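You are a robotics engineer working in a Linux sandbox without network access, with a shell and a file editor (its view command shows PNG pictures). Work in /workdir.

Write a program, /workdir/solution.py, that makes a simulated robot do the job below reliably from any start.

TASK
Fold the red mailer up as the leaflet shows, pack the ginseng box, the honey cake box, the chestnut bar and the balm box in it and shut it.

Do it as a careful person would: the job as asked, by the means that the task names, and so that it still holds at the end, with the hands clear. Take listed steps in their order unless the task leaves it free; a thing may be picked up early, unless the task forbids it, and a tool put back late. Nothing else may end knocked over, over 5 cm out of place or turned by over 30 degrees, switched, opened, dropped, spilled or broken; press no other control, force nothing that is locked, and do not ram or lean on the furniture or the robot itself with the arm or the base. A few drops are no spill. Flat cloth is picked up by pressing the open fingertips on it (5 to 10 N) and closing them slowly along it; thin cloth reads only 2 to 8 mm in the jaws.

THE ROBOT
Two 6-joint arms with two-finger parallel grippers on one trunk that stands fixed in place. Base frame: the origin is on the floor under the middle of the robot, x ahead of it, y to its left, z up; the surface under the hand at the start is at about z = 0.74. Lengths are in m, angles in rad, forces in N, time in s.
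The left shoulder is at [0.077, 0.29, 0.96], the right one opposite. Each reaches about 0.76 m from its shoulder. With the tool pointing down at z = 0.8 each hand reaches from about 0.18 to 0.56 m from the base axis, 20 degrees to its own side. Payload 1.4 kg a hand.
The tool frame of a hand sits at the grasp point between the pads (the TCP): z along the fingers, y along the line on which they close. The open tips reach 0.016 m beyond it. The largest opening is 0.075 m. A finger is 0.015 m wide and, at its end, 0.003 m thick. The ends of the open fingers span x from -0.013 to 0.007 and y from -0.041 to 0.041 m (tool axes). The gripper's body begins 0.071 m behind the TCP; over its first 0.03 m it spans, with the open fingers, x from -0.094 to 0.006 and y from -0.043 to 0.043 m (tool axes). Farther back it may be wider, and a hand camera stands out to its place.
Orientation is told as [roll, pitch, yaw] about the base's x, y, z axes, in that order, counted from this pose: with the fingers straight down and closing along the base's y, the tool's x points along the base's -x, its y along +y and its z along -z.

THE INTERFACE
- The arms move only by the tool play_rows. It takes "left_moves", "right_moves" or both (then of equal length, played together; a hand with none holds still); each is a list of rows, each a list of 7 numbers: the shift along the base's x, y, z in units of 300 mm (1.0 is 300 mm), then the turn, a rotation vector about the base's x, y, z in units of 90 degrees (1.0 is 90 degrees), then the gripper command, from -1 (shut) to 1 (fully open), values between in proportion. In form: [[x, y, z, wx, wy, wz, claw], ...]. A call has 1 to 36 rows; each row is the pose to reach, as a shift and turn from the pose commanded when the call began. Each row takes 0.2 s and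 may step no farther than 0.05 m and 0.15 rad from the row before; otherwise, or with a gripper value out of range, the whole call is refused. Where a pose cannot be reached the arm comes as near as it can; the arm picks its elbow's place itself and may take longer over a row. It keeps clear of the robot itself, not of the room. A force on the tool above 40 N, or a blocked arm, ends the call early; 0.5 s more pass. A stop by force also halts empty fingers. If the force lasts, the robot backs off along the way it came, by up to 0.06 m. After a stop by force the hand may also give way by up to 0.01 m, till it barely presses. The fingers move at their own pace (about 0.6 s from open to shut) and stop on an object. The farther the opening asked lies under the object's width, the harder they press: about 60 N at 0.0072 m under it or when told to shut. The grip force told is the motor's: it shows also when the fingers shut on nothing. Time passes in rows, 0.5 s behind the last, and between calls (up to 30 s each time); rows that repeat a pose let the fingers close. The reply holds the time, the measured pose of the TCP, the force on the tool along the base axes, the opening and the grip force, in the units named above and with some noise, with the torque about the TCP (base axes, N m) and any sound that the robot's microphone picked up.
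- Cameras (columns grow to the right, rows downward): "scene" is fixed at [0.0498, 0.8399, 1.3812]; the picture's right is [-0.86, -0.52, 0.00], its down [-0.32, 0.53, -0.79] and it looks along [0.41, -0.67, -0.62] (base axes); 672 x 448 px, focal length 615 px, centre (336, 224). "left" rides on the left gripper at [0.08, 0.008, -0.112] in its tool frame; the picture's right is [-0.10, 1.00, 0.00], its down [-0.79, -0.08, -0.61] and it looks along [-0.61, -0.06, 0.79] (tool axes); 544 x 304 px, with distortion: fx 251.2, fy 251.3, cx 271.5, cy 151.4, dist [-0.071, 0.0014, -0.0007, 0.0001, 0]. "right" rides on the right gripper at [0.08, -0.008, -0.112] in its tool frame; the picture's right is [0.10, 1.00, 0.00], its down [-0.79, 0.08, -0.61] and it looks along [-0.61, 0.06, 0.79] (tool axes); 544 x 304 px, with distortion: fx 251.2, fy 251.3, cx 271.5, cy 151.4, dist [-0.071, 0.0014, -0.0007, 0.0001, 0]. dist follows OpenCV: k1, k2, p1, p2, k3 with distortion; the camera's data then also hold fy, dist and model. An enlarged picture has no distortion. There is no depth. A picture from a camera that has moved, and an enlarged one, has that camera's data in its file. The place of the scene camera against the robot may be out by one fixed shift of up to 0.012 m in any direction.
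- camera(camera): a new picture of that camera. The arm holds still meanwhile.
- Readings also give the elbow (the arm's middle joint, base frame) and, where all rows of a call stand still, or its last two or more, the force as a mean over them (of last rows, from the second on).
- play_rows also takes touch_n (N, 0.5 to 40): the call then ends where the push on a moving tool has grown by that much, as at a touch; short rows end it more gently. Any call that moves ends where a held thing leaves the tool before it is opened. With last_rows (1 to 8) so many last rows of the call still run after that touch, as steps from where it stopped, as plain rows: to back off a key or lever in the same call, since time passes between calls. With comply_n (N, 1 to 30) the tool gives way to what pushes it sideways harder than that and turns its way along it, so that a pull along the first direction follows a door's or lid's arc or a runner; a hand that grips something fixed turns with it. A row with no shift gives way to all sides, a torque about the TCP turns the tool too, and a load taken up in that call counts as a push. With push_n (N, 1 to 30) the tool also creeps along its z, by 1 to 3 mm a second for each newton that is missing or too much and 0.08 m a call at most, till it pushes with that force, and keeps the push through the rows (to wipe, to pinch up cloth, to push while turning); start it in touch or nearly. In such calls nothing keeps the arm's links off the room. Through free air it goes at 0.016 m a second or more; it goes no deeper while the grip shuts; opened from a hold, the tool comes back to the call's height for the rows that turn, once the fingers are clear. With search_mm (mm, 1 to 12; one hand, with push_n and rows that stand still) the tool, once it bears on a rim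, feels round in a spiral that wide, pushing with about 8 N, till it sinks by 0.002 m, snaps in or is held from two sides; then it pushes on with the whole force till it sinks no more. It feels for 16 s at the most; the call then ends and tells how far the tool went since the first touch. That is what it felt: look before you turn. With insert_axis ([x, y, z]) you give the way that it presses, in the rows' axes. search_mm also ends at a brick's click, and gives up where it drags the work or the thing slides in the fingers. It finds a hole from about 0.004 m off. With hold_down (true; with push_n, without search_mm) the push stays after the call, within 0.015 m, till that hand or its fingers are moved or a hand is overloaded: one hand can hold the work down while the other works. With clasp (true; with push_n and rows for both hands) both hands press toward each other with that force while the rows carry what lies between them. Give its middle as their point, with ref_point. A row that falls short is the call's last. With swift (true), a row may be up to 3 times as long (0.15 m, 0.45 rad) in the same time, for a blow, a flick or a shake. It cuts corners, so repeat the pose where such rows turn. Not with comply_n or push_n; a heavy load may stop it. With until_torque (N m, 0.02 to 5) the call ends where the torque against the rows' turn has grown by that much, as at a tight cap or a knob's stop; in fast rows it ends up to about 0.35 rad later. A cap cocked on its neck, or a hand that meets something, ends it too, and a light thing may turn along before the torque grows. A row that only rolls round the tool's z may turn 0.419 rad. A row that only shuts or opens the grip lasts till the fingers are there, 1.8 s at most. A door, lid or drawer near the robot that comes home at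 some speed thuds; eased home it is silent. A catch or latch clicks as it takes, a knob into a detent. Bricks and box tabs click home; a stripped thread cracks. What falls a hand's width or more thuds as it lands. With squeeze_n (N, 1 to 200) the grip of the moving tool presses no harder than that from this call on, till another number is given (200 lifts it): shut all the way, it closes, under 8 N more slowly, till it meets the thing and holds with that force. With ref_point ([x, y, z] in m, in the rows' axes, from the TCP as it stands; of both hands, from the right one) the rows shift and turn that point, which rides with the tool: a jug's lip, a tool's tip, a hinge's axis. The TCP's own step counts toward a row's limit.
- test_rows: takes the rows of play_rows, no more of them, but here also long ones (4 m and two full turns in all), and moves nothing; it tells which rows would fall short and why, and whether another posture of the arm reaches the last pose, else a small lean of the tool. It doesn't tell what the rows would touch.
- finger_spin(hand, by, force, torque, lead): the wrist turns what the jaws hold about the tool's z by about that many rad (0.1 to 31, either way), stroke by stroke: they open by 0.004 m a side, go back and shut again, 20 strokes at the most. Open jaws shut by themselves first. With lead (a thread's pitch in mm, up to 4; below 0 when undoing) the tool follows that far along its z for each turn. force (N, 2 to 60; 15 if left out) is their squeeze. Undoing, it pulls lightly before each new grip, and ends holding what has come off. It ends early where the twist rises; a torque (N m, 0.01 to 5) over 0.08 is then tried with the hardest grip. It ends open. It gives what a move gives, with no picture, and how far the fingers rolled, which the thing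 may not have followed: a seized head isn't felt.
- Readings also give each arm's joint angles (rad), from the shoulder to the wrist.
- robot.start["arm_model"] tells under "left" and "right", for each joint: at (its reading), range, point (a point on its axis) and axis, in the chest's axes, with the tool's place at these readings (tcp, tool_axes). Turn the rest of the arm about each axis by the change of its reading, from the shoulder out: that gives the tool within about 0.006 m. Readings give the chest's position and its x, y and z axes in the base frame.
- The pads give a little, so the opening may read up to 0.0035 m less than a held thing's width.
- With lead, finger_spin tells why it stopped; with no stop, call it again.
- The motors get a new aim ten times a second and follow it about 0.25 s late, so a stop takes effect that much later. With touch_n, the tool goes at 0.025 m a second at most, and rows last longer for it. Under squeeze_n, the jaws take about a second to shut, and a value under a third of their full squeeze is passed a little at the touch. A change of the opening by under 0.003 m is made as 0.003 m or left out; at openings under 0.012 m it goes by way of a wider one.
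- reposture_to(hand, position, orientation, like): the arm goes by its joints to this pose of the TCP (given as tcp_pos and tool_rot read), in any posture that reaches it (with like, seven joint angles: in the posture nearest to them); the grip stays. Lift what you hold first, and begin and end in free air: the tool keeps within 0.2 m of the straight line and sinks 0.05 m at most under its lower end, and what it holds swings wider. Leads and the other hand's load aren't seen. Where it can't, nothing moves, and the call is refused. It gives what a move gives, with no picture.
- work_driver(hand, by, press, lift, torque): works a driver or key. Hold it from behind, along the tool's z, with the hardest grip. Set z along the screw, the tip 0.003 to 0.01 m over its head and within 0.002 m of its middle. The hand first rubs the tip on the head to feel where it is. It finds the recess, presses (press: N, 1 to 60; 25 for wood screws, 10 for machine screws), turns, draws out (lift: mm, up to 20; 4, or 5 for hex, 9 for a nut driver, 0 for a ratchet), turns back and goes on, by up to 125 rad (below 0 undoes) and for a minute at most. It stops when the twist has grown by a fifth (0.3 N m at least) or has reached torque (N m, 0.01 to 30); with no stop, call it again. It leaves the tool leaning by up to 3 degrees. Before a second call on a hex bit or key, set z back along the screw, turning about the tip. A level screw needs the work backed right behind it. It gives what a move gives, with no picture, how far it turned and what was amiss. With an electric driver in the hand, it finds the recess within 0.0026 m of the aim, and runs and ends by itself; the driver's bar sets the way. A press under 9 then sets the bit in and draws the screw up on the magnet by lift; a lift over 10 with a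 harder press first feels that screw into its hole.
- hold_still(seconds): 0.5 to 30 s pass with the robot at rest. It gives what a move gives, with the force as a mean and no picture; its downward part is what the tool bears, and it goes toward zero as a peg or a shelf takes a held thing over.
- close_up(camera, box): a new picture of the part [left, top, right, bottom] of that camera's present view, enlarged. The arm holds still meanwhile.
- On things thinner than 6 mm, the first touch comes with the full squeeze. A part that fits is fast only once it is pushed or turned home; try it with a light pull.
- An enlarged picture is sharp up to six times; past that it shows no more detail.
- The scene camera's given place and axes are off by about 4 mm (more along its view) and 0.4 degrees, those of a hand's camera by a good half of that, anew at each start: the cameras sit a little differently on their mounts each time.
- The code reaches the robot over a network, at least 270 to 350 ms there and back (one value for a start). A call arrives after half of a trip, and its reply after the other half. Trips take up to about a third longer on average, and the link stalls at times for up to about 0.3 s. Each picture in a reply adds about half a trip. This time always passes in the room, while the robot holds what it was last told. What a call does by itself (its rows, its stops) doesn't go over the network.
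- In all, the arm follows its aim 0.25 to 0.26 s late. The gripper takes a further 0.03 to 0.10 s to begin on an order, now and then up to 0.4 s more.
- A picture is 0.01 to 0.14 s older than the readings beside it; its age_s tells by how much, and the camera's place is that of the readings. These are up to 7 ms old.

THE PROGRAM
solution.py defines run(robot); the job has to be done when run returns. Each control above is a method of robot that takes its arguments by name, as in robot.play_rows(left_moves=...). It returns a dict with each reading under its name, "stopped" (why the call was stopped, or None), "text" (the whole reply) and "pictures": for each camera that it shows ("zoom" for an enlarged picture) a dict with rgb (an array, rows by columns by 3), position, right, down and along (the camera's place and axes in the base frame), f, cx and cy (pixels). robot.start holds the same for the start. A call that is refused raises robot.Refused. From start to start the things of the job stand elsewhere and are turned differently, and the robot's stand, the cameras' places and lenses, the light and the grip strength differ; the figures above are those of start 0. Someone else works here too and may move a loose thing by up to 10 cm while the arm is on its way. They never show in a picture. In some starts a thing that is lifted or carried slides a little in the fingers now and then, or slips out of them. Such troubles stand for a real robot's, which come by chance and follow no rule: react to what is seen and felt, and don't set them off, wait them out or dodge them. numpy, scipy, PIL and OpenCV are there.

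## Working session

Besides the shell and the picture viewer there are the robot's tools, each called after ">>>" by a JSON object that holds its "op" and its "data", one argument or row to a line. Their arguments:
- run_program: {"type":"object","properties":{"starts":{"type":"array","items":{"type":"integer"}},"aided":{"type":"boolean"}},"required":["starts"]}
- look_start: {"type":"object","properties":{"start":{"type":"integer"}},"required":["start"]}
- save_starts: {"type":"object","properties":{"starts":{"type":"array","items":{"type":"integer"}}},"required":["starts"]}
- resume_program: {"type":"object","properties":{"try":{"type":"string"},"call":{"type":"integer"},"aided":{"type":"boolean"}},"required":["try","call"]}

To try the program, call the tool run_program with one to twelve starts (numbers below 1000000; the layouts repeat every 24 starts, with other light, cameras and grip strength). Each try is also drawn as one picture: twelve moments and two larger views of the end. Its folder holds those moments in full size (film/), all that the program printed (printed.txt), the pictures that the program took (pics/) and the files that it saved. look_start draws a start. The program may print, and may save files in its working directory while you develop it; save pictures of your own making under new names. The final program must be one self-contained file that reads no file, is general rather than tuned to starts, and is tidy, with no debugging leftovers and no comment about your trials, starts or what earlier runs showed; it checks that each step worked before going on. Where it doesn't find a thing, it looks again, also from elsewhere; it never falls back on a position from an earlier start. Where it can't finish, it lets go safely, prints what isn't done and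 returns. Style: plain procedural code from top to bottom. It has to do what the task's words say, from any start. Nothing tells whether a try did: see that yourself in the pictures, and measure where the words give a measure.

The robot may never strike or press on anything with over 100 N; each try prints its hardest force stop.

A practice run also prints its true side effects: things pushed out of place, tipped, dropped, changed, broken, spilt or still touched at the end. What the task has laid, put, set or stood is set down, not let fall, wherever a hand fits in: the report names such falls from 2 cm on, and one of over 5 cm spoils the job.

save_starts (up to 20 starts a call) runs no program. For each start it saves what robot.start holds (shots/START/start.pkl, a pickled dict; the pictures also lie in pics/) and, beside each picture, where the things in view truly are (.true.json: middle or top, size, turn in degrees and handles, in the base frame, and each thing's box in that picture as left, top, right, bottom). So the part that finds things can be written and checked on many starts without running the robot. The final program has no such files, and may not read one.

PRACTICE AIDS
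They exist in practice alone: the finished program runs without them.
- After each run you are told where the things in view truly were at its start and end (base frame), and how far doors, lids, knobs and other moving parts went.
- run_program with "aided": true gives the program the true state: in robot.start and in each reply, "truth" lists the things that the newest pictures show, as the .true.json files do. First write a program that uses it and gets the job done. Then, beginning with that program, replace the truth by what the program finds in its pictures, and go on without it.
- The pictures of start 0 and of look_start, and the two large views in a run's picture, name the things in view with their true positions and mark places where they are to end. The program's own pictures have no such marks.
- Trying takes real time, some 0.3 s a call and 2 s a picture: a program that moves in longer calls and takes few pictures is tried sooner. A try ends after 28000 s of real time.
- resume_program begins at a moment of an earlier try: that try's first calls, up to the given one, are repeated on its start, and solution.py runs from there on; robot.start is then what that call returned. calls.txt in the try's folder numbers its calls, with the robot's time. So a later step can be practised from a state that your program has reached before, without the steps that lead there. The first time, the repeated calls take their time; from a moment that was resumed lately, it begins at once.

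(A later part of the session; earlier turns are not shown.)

```bash
cd /workdir; cat src/10_lib.py src/25_items.py
```

```text
import re

import numpy as np
import cv2
from scipy.linalg import block_diag
from scipy.spatial.transform import Rotation

HANDS = ('left', 'right')
OTHER = {'left': 'right', 'right': 'left'}
SIDE = {'left': -1, 'right': 1}       # sign of u on each hand's side of the mailer
DOWN = np.diag([-1., 1., -1.])        # tool axes at roll = pitch = yaw = 0
UP = np.array([0., 0., 1.])
TABLE = 0.74
TIP = 0.016                           # fingertips beyond the TCP
PALM = -0.071                         # the gripper's body, behind it


class S:
    """What is known about the robot and the mailer at present."""
    robot = reply = None
    read, sent = {}, {}                       # (position, axes) by the motors: as measured and as commanded
    pos, rot, force, gap = {}, {}, {}, {}     # measured, with the arms' errors taken out
    aim = {}                                  # commanded (position, axes, opening), likewise
    errors = {'left': np.zeros(18), 'right': np.zeros(18), 'scene': np.zeros(6)}
    doubt = None                              # root of the errors' covariance
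    pressing = {}                             # for a hand that keeps up a push: its pose at rest and its aim
    origin, axes = np.zeros(3), np.eye(3)     # the mailer's frame
    folds = {}                                # the angles of its panels, in degrees
    table = easel = None                      # the table's near, far, right and left edges; the easel's near right corner
    items = {}                                # the places (x, y, yaw) of the things that lie on the table
    places = {}                               # where the mailer is to be for each part of the job
    clicks = 0                                # how many were heard


class Failed(Exception):
    """A step that could not be brought to an end."""


def sin(degrees):
    return np.sin(np.radians(degrees))


def cos(degrees):
    return np.cos(np.radians(degrees))


def tan(degrees):
    return np.tan(np.radians(degrees))


def turn(vector):
    return cv2.Rodrigues(np.asarray(vector, float))[0]


def yawed(degrees):
    return turn([0, 0, np.radians(degrees)])


def rotvec(matrix):
    return Rotation.from_matrix(matrix).as_rotvec()


def unit(vector):
    return np.asarray(vector, float) / np.linalg.norm(vector)


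# ---------------------------------------------------------------- the arms

def joint_lines(hand, position, axes):
    """A point on each joint's axis and its direction, from the shoulder out, for a pose of the tool."""
    foot, wrist = np.array([0.06, -0.3 * SIDE[hand], 0.96]), position - axes @ (0.0439, 0, 0.1663)
    ahead = unit((wrist - foot) * (1, 1, 0))
    across = np.array([-ahead[1], ahead[0], 0])
    link = unit(axes[:, 2] - across * (across @ axes[:, 2]))
    shoulder, pitch = foot + 0.02 * ahead, wrist - 0.074 * link
    span = np.linalg.norm(pitch - shoulder)
    rise = np.arccos(min(1, (0.264 ** 2 + span ** 2 - 0.2522 ** 2) / (2 * 0.264 * span)))
    elbow = shoulder + turn(-rise * across) @ (pitch - shoulder) * 0.264 / span
    return [(foot, UP), (shoulder, across), (elbow, across), (pitch, across), (wrist, np.cross(link, across)), (wrist, axes[:, 2])]


MIDDLE = {hand: np.array([0.35, -0.15 * SIDE[hand], 0.85]) for hand in HANDS}
MIDDLE_LINES = {hand: joint_lines(hand, MIDDLE[hand], DOWN) for hand in HANDS}


def true_pose(hand, position, axes, errors=None, lines=None):
    """Where the tool is when the motors read a pose. The errors are the joints' offsets, a turn and a shift of the arm."""
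    errors, middle = S.errors[hand] if errors is None else errors, MIDDLE[hand]
    lines = lines or joint_lines(hand, position, axes)
    for i in reversed(range(6)):
        (pivot, axis), (middle_pivot, middle_axis) = lines[i], MIDDLE_LINES[hand][i]
        spin = turn(axis * errors[i])
        position, axes = pivot + spin @ (position - pivot), spin @ axes
        middle = middle_pivot + turn(middle_axis * errors[i]) @ (middle - middle_pivot)
    spin = turn(errors[6:9])
    return MIDDLE[hand] + errors[9:12] + spin @ (position - middle), spin @ axes


def motor_pose(hand, position, axes, rounds=3):
    """What the motors have to read for the tool to be in a pose."""
    guess = position, axes
    for _ in range(rounds):
        reached = true_pose(hand, *guess)
        guess = guess[0] + position - reached[0], guess[1] @ reached[1].T @ axes
    return guess[0], turn(rotvec(guess[1]))


def room(points):
    """How far points are from the wall and from the easel, which leans back."""
    x, y, z = np.moveaxis(points, -1, 0)
    ahead, aside = (S.easel[0] + 0.6 * (z - TABLE) - x) * 0.85, S.easel[1] - y
    return np.minimum(S.table[1] - x, np.hypot(ahead.clip(0), aside.clip(0)) + np.maximum(ahead, aside).clip(None, 0))


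def wrist_roll(hand, position, axes, _=None):
    hinge = joint_lines(hand, position, axes)[4][1]
    return np.degrees(np.arctan2(axes[:, 1] @ hinge, -axes[:, 0] @ hinge))


def hull(hand, position, axes):
    """The middles and radii (mm) of spheres that enclose a hand and its wrist."""
    spheres = np.array([(0, -38, 12, 4), (0, 38, 12, 4), (-85, -35, -65, 12), (-85, 35, -65, 12), (0, -35, -80, 12),
                        (0, 35, -80, 12), (85, 0, -118, 30), (-44, 0, -166, 66)])
    pitch = joint_lines(hand, position, axes)[3][0]
    return np.vstack([position + spheres[:, :3] @ axes.T / 1000, pitch]), np.append(spheres[:, 3], 66)


def arm_slack(hand, position, axes, _=None):
    """By how many degrees or mm a pose keeps off the arm's limits and the robot's trunk."""
    reading = motor_pose(hand, position, axes, 1)
    (foot, _), (shoulder, across), (elbow, _), (pitch, _), (wrist, _), _ = joint_lines(hand, *reading)
    forearm, link, (points, radii) = pitch - elbow, wrist - pitch, hull(hand, *reading)
    bend = np.degrees(np.arctan2(np.cross(forearm, link) @ across, forearm @ link)) - 14
    gaps = [np.linalg.norm((points - (0.161, 9, 0.876)).clip(0), axis=1), np.linalg.norm((points - foot).clip((-9, -9, 0)), axis=1) - 0.055]
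    return min(88 - abs(bend), 118 - abs(wrist_roll(hand, *reading)), 505 - np.linalg.norm(pitch - shoulder) * 1000,
               (np.multiply(gaps, 1000) - radii).min())


def slack(hand, position, axes, _=None):
    """As arm_slack, but also off the furniture and the folded mailer."""
    points, radii = hull(hand, position, axes)
    gaps = [room(points) * 1000]
    for middle, half in (((0, 0, 0), (112, 70, 66)), ((0, 70, 160), (155, 12, 95))) if 'back' in S.folds else ():
        gaps.append(np.linalg.norm((np.abs(local(points) - middle) - half).clip(0), axis=1))
    return min(arm_slack(hand, position, axes), (gaps - radii).min())


def first_in_reach(hand, choices, waypoints):
    """The first choice for which the arm easily reaches all of waypoints(choice), or else the best."""
    return max(choices, key=lambda choice: min(5, *[arm_slack(hand, *waypoint) for waypoint in waypoints(choice)]))


# ---------------------------------------------------------------- moving

def note(reply):
    S.reply = reply
    S.clicks += sum(line.count('click') for line in reply.get('text', '').splitlines() if 'heard' in line)
    for hand in HANDS:
        if hand + '_tcp_pos' in reply:
            S.read[hand] = np.array(reply[hand + '_tcp_pos']), Rotation.from_euler('xyz', reply[hand + '_tool_rot']).as_matrix() @ DOWN
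            S.pos[hand], S.rot[hand] = true_pose(hand, *S.read[hand])
            S.force[hand] = np.array(reply[hand + '_ft_force'])
            S.gap[hand] = reply[hand + '_opening'] * 1000
    return reply


def aim_here(hand):
    S.sent[hand], S.aim[hand] = S.read[hand], (S.pos[hand], S.rot[hand], S.aim[hand][2])


def fall_short(hand, before, metres, radians):
    """Takes a hand's commanded pose back along its last step, by as much as that step fell short."""
    position, axes = S.sent[hand]
    shift, spin = before[0] - position, rotvec(before[1] @ axes.T)
    shift, spin = (way * min(1, short / (np.linalg.norm(way) + 1e-9)) for way, short in ((shift, metres), (spin, radians)))
    S.sent[hand] = position + shift, turn(spin) @ axes
    S.aim[hand] = (*true_pose(hand, *S.sent[hand]), S.aim[hand][2])


def make_rows(paths, step, swing):
    """Cuts the hands' waypoints into equally many short steps; a wide roll goes through the middle of the wrist's range."""
    rows = {hand: [S.aim[hand]] for hand in paths}
    for i in range(max(map(len, paths.values()))):
        legs, count = {}, 1
        for hand, path in paths.items():
            start = rows[hand][-1]
            goal = [a if b is None else b for a, b in zip(start, path[min(i, len(path) - 1)])]
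            roll = wrist_roll(hand, *goal) - wrist_roll(hand, *start)
            roll *= abs(roll) > 100
            shift, spin = goal[0] - start[0], rotvec(goal[1] @ yawed(-roll) @ start[1].T)
            legs[hand] = start, shift, spin, roll, goal[2] - start[2]
            angle = max(np.linalg.norm(spin + np.radians(roll) * pose[1][:, 2]) for pose in (start, goal))
            count = max(count, int(np.ceil(max(np.linalg.norm(shift) * 1000 / step, angle / swing))))
        for hand, (start, shift, spin, roll, widen) in legs.items():
            for s in np.arange(1, count + 1) / count:
                rows[hand].append((start[0] + shift * s, turn(spin * s) @ start[1] @ yawed(roll * s), start[2] + widen * s))
    return {hand: poses[1:] for hand, poses in rows.items()}


def move(step=45, swing=0.13, rest=0, carrying=False, retries=6, **options):
    """Plays the waypoints given as left=[...] and right=[...]; False if the hands did not get to their end.

    It goes on past a row that falls a little short, and after a stop that only tells of card leaving the jaws
    or of a jolt to the hand that stands still.
    """
    rows = make_rows({hand: options.pop(hand) for hand in HANDS if hand in options}, step, swing)
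    rows = {hand: poses + poses[-1:] * rest for hand, poses in rows.items()}
    orders = {hand: [(*motor_pose(hand, p, axes), gap) for p, axes, gap in poses] for hand, poses in rows.items()}
    done, total = 0, len(next(iter(rows.values())))
    while done < total:
        count = min(36, total - done)
        for hand, poses in orders.items():
            turns = [np.linalg.norm(rotvec(axes @ S.sent[hand][1].T)) for _, axes, _ in poses[done:done + count]]
            count = next((i for i, angle in enumerate(turns) if angle > 2.9), count)
        moves = {hand + '_moves': [[*((p - S.sent[hand][0]) / 0.3).tolist(),
                                    *(rotvec(axes @ S.sent[hand][1].T) / (np.pi / 2)).tolist(),
                                    float(np.clip(gap / 37.5 - 1, -1, 1))]
                                   for p, axes, gap in poses[done:done + count]] for hand, poses in orders.items()}
        reply, began = note(S.robot.play_rows(**moves, **options)), dict(S.sent)
        stop = reply['stopped'] or ''
        short = re.findall(r'(left|right) hand out of reach.*?row (\d+)(?:.*?short by ([\d.]+) m and ([\d.]+) rad)?', reply['text'])
        played = min([count] + [int(row) for row in re.findall(r'in row (\d+)', stop) or [row for _, row, _, _ in short]])
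        done += played
        for hand, poses in rows.items():
            S.aim[hand], S.sent[hand] = poses[done - 1], orders[hand][done - 1][:2]
            S.pressing.pop(hand, None)
        if stop:
            for hand in HANDS:
                aim_here(hand)
            pressing, S.pressing = S.pressing, {}
            if pressing:
                move(**{hand: [aim] for hand, (_, aim) in pressing.items()}, step=10)
            S.pressing = pressing
            if 'left the tool' in stop:
                go_on = not carrying
            else:
                go_on = 'changed by as much' not in stop and not any(hand + ' hand' in stop for hand in rows)
        elif short:
            for hand, _, metres, radians in short:
                fall_short(hand, orders[hand][done - 2] if played > 1 else began[hand], float(metres or 1), float(radians or 1))
            go_on = max(float(metres or 1) for _, _, metres, _ in short) < 0.015
        else:
            continue
        if not go_on or not retries:
            return False
        remaining = {hand: poses[done - bool(stop):] for hand, poses in rows.items()}
        return (done == total and not stop) or move(step, swing, 0, carrying, retries - 1, **remaining, **options)
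    return True


def go(hand, *path, **options):
    return move(**{hand: list(path)}, **options)


def travel(**paths):
    """Moves hands through free air, where they have to arrive."""
    for _ in range(3):
        if not move(**paths, rest=1):
            raise Failed('the way of a hand was blocked')
        astray = [hand for hand in paths if np.linalg.norm(lag(hand)) > 5.5 or np.linalg.norm(rotvec(S.aim[hand][1] @ S.rot[hand].T)) > 0.06]
        if not astray or 'out of reach' in S.reply['text']:
            return
        paths = {hand: [S.aim[hand]] for hand in astray}
        for hand in astray:
            aim_here(hand)


def wait(seconds):
    note(S.robot.hold_still(seconds=seconds))


def jaws(hand, gap, **options):
    return go(hand, (None, None, gap), **options)


# ---------------------------------------------------------------- the mailer's frame
# Millimetres from the middle of the base: u to the right, v toward the lid, z up from the table.

def set_frame(x, y, yaw):
    S.origin, S.axes = np.array([x, y, TABLE]), yawed(yaw)


def frame():
    return np.array([*S.origin[:2], np.degrees(np.arctan2(S.axes[1, 0], S.axes[0, 0]))])


def world(points):
    return S.origin + np.asarray(points, float) @ S.axes.T / 1000


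def local(position):
    return (position - S.origin) @ S.axes * 1000


def tool(along, edge):
    """Tool axes with the fingers along one direction and their straight edge toward another."""
    z = unit(along)
    x = unit(np.asarray(edge, float) - z * (z @ edge))
    return S.axes @ np.stack([x, np.cross(z, x), z], 1)


def leaning(hand, out=0, back=0, roll=0):
    """Tool axes that lean toward the hand's own side and toward the robot, by degrees.

    At roll 0 the fingers' straight edge faces the robot and the jaws shut along u; at 90 it faces the hand's own side.
    """
    return tool((-SIDE[hand] * tan(out), tan(back), -1), (SIDE[hand] * sin(roll), -cos(roll), 0))


def at(point, axes, gap=None, finger=0):
    """The waypoint that has the middle between the fingertips (or, with finger = +-1, one of them) at a point."""
    aside = finger * gap / 2000 if finger else 0
    return world(point) - TIP * axes[:, 2] - aside * axes[:, 1], axes, gap


def over(place, z, lean=0, tilt=0, gap=None):
    """The waypoint with the fingertips at a height over a place (x, y, yaw), the straight edge and the lean toward its yaw."""
    axes = yawed(place[2] - 180) @ turn((np.radians(tilt), 0, 0)) @ turn((0, -np.radians(lean), 0)) @ DOWN
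    return np.array([*place[:2], TABLE + z / 1000]) - TIP * axes[:, 2], axes, gap


def strained(hand, waypoint, force, where=TIP):
    """The aim that makes the soft wrist exert a force (N, mailer's axes) while it stands at a waypoint."""
    position, axes, gap = waypoint
    force, end = S.axes @ force, position + where * axes[:, 2]
    lines = joint_lines(hand, position, axes)
    for (pivot, axis), stiffness in ((lines[4], 15), (lines[3], 14)):
        spin = turn(axis * (axis @ np.cross(end - pivot, force)) / stiffness)
        position, axes = pivot + spin @ (position - pivot), spin @ axes
    return position + force / 2200, axes, gap


def by(shift, hand, gap=None):
    """The waypoint that lies a shift away from the hand's present aim."""
    return S.aim[hand][0] + S.axes @ np.asarray(shift, float) / 1000, None, gap


def tip(hand, finger=0):
    return local(S.pos[hand] + S.rot[hand] @ (0, finger * S.gap[hand] / 2000, TIP))


def lag(hand):
    """How far the fingertips stay behind their aim."""
    return local(S.aim[hand][0] + TIP * S.aim[hand][1][:, 2]) - tip(hand)


def follow(hand, waypoints, most=45, **options):
    """Takes the fingertips through waypoints against a load, aiming beyond each by what the soft wrist gives way."""
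    beyond = lag(hand) * (1, 1, 0)
    for position, axes, gap in waypoints:
        if not go(hand, (position + S.axes @ beyond / 1000, axes, gap), **options):
            return False
        beyond = lag(hand) * (1, 1, 0)
        beyond *= min(1, most / (np.linalg.norm(beyond) + 1e-9))
    return True


def touch_down(hand, newtons=3, depth=-16, finger=0):
    """Lowers the hand till it touches; gives the height of the fingertips there."""
    go(hand, by((0, 0, depth - tip(hand, finger)[2]), hand), step=5, touch_n=newtons)
    return tip(hand, finger)[2]


def push(hand, force, rounds=2):
    """Presses on what the hand touches (N, mailer's axes), and keeps pressing till the hand is moved."""
    at_rest, asked = (S.pos[hand], S.rot[hand], None), np.array(force, float)
    for _ in range(rounds):
        go(hand, strained(hand, at_rest, asked), step=10, rest=1)
        missing = force + S.axes.T @ S.force[hand]
        if np.linalg.norm(missing) < 4:
            break
        asked += 0.8 * missing
    S.pressing[hand] = at_rest, S.aim[hand]


def lift_off(*hands, height=45):
    """Ends a press without dragging what was pressed, and rises."""
    paths = {}
    for hand in hands:
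        position, axes = S.pos[hand], S.rot[hand]
        paths[hand] = [(position + (0, 0, up / 1000), axes, None) for up in (2, 5, height)]
    move(**paths)


# ---------------------------------------------------------------- seeing the table and the things on it

SIZES = {'ginseng box': (105, 42, 18), 'honey cake box': (75, 50, 18), 'chestnut bar': (100, 34, 17), 'balm box': (85, 36, 18)}
# Colours as logarithms of green / red, blue / green and green, less those of the table's wood.
TINTS = [('ginseng box', -0.2, 0.06, -0.85), ('ginseng box', -0.42, 0.12, -1.25), ('honey cake box', 0.02, -0.36, 0),
         ('chestnut bar', 0.33, -0.04, 0.05), ('balm box', 0.33, 0.46, 0.1), ('wood', 0, 0, 0), ('wood', -0.02, -0.04, -0.35),
         ('wood', 0.12, 0.08, 0.35), ('card', -0.65, 0.2, -0.6), ('other', 0.16, 0.26, -0.1), ('other', 0, 0.14, -1.15)]
# A sixth of each item, at one end, is printed in another colour: the step of colour to that band.
BANDS = {'ginseng box': (0.4, -0.25, 1.05), 'honey cake box': (-0.44, -0.2, -0.9), 'chestnut bar': (0.12, -0.2, -0.62), 'balm box': (0.22, 0.22, -0.6)}


def tints(view):
    r, g, b = np.moveaxis(np.log(cv2.GaussianBlur(view['rgb'].astype(np.float32), (0, 0), 0.7) + 4), -1, 0)
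    tint = np.stack([g - r, b - g, g], -1) - np.float32((-0.32, -0.46, 5))
    wood = (np.abs(tint) < (0.14, 0.2, 0.8)).all(-1) & (view['clear'] > 0)
    return tint - np.median(tint[wood], 0) if wood.sum() > 500 else tint


def table_map(views, height=0.015):
    """For each kind of thing and each cell of the table, the share of the pictures that show its colour there.

    Near and steep views count most, and glare least.
    """
    shares, count = {name: 0 for name, *_ in TINTS}, 0
    for view in views:
        tint, ray = cv2.GaussianBlur(from_above(view, tints(view), height), (0, 0), 0.7), (camera_pose(view)[0] - GROUND).astype(np.float32)
        plain = view['clear'] * ramp(view['rgb'][..., 1].astype(np.float32), 260, 225)
        seen = from_above(view, plain, height) ** 3 * view['f'] / 250 * ray[..., 2] ** 2 / (ray ** 2).sum(-1) ** 1.5
        distances = np.stack([(((tint - np.float32(colour)) / np.float32((0.09, 0.12, 0.3))) ** 2).sum(-1) for _, *colour in TINTS])
        weights = np.exp((distances.min(0) - distances) / 2)
        for (name, *_), weight in zip(TINTS, weights / weights.sum(0)):
            shares[name] += weight * seen
        count += seen
    return {name: share / (count + 0.05) for name, share in shares.items()}


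def best_run(values, length):
    """The slice of a row, of a length in m, that has the greatest sum."""
    cells = round(length / CELL)
    start = np.convolve(values, np.ones(cells), 'valid').argmax()
    return slice(start, start + cells)


def find_table(views):
    """Finds the table's edges and the corner of the easel that stands at its far left."""
    shares, xs, ys = table_map(views, 0), GROUND[:, 0, 0], GROUND[0, :, 1]
    wood = shares['wood'] + shares['card'] / 2 - shares['other'] - shares['ginseng box'] - shares['balm box']
    deep = best_run(wood[:, np.abs(ys + 0.2) < 0.22].mean(1), 0.568)
    wide = best_run(wood[deep.start + 5:deep.start + 70].mean(0), 1.148)
    S.table, left_half = (xs[deep][0], xs[deep][-1], ys[wide][0], ys[wide][-1]), slice((wide.start + wide.stop) // 2, wide.stop)
    hidden = 0.5 - (shares['wood'] + shares['chestnut bar'] + covered(GROUND))[deep, left_half].clip(0, 1)
    sums = hidden[::-1, ::-1].cumsum(0).cumsum(1)[::-1, ::-1]
    row, column = np.unravel_index(sums.argmax(), sums.shape)
    S.easel = xs[deep][row], ys[left_half][column]


def on_table(points, margin=0):
    """Which points lie on the free part of the table, by a margin."""
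    (x, y), (near, far, right, left) = np.moveaxis(points[..., :2], -1, 0), S.table
    return ((x > near + margin) & (x < far - margin) & (y > right + margin) & (y < left - margin)
            & (np.hypot((S.easel[0] - x).clip(0), (S.easel[1] - y).clip(0)) > margin))


def rectangle(length, width):
    return np.array([(1, 1), (-1, 1), (-1, -1), (1, -1)]) * (length / 2, width / 2)


def covered(points, margin=0, place=None, polygons=None):
    """Which points of the table lie under the mailer (or under polygons in its frame), or within a margin (m) of it."""
    x, y, yaw = frame() if place is None else place
    drawn = cv2.dilate(stencil(polygons or outlines(S.folds).values(), yaw, 100), np.ones((3, 3)), iterations=round(margin / CELL))
    return sample(drawn, (points - (x, y, 0))[..., 1::-1] / CELL + 100) > 0.5


def as_cells(points):
    return (points - GROUND[0, 0])[..., 1::-1] / CELL


def spot_item(name, shares):
    """Where on the table an item's shape and colour fit best, and how well (1 at best)."""
    best, free = (0, None), on_table(GROUND, 0.01) & ~covered(GROUND, 0.008)
    own, either = shares[name] * free, sum(shares[other] for other in SIZES) * free
    for yaw in range(0, 180, 6):
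        pattern = against_surroundings(stencil([rectangle(*np.subtract(SIZES[name][:2], 4))], yaw, 20), 3)
        match = cv2.filter2D(own, -1, pattern).clip(0) ** 0.7 * cv2.filter2D(either, -1, pattern).clip(0) ** 0.3
        if match.max() > best[0]:
            best = match.max(), np.array([*GROUND.reshape(-1, 3)[match.argmax(), :2], yaw])
    return best


def fit_item(name, view, place, floor=TABLE):
    """Moves an item's edges onto the steps of colour in a picture; gives the step at the weakest edge of its top, and its place."""
    (length, width, height), (eye, axes) = np.divide(SIZES[name], 1000), camera_pose(view)
    tint, corners = np.dstack([tints(view), view['clear']]), rectangle(length, width)

    def edge(start, end, z):
        across = unit((end[1] - start[1], start[0] - end[0], 0))
        return np.linspace((*start, z), (*end, z), 14)[1:-1] + across * [[[-0.0017]], [[0.0017]]]

    def search(place, reach, swing):
        sides, toward = list(zip(corners, np.roll(corners, -1, 0))), ((eye - (*place[:2], 0)) @ yawed(place[2]))[:2]
        edges = np.array([edge(*side, height) for side in sides + [corners[[0, 3]] - (0.16 * length, 0)]]
                         + [edge(a, b, 0) for a, b in sides if (toward - a) @ unit(a + b) > 0.2 * (eye[2] - TABLE)])
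        shifts = np.stack(np.meshgrid(*[np.linspace(-reach, reach, 19)] * 2, [floor]), -1).reshape(-1, 3) + (*place[:2], 0)
        fits = []
        for yaw in place[2] + np.linspace(-swing, swing, 11):
            colours = sample(tint, project(view, (edges @ yawed(yaw).T + shifts[:, None, None, None] - eye) @ axes))
            changes = ((colours[:, :, 1] - colours[:, :, 0]) * (colours[..., 3:].min(2) > 0.99)).mean(2)[..., :3] * (2, 2, 1)
            steps = np.linalg.norm(changes, axis=-1)
            steps[:, 4] = (changes[:, 4] @ -unit(np.multiply(BANDS[name], (2, 2, 1)))).clip(0)
            best = np.sqrt(steps).sum(1).argmax()
            fits.append((np.sqrt(steps[best]).sum(), np.sort(steps[best, :5])[1], (*shifts[best, :2], yaw)))
        return max(fits)

    rough = max(search(place + (0, 0, flip), 0.018, 15) for flip in (0, 90, 180, 270))
    _, weakest, place = search(rough[2], 0.003, 3)
    return weakest, np.array(place)
```

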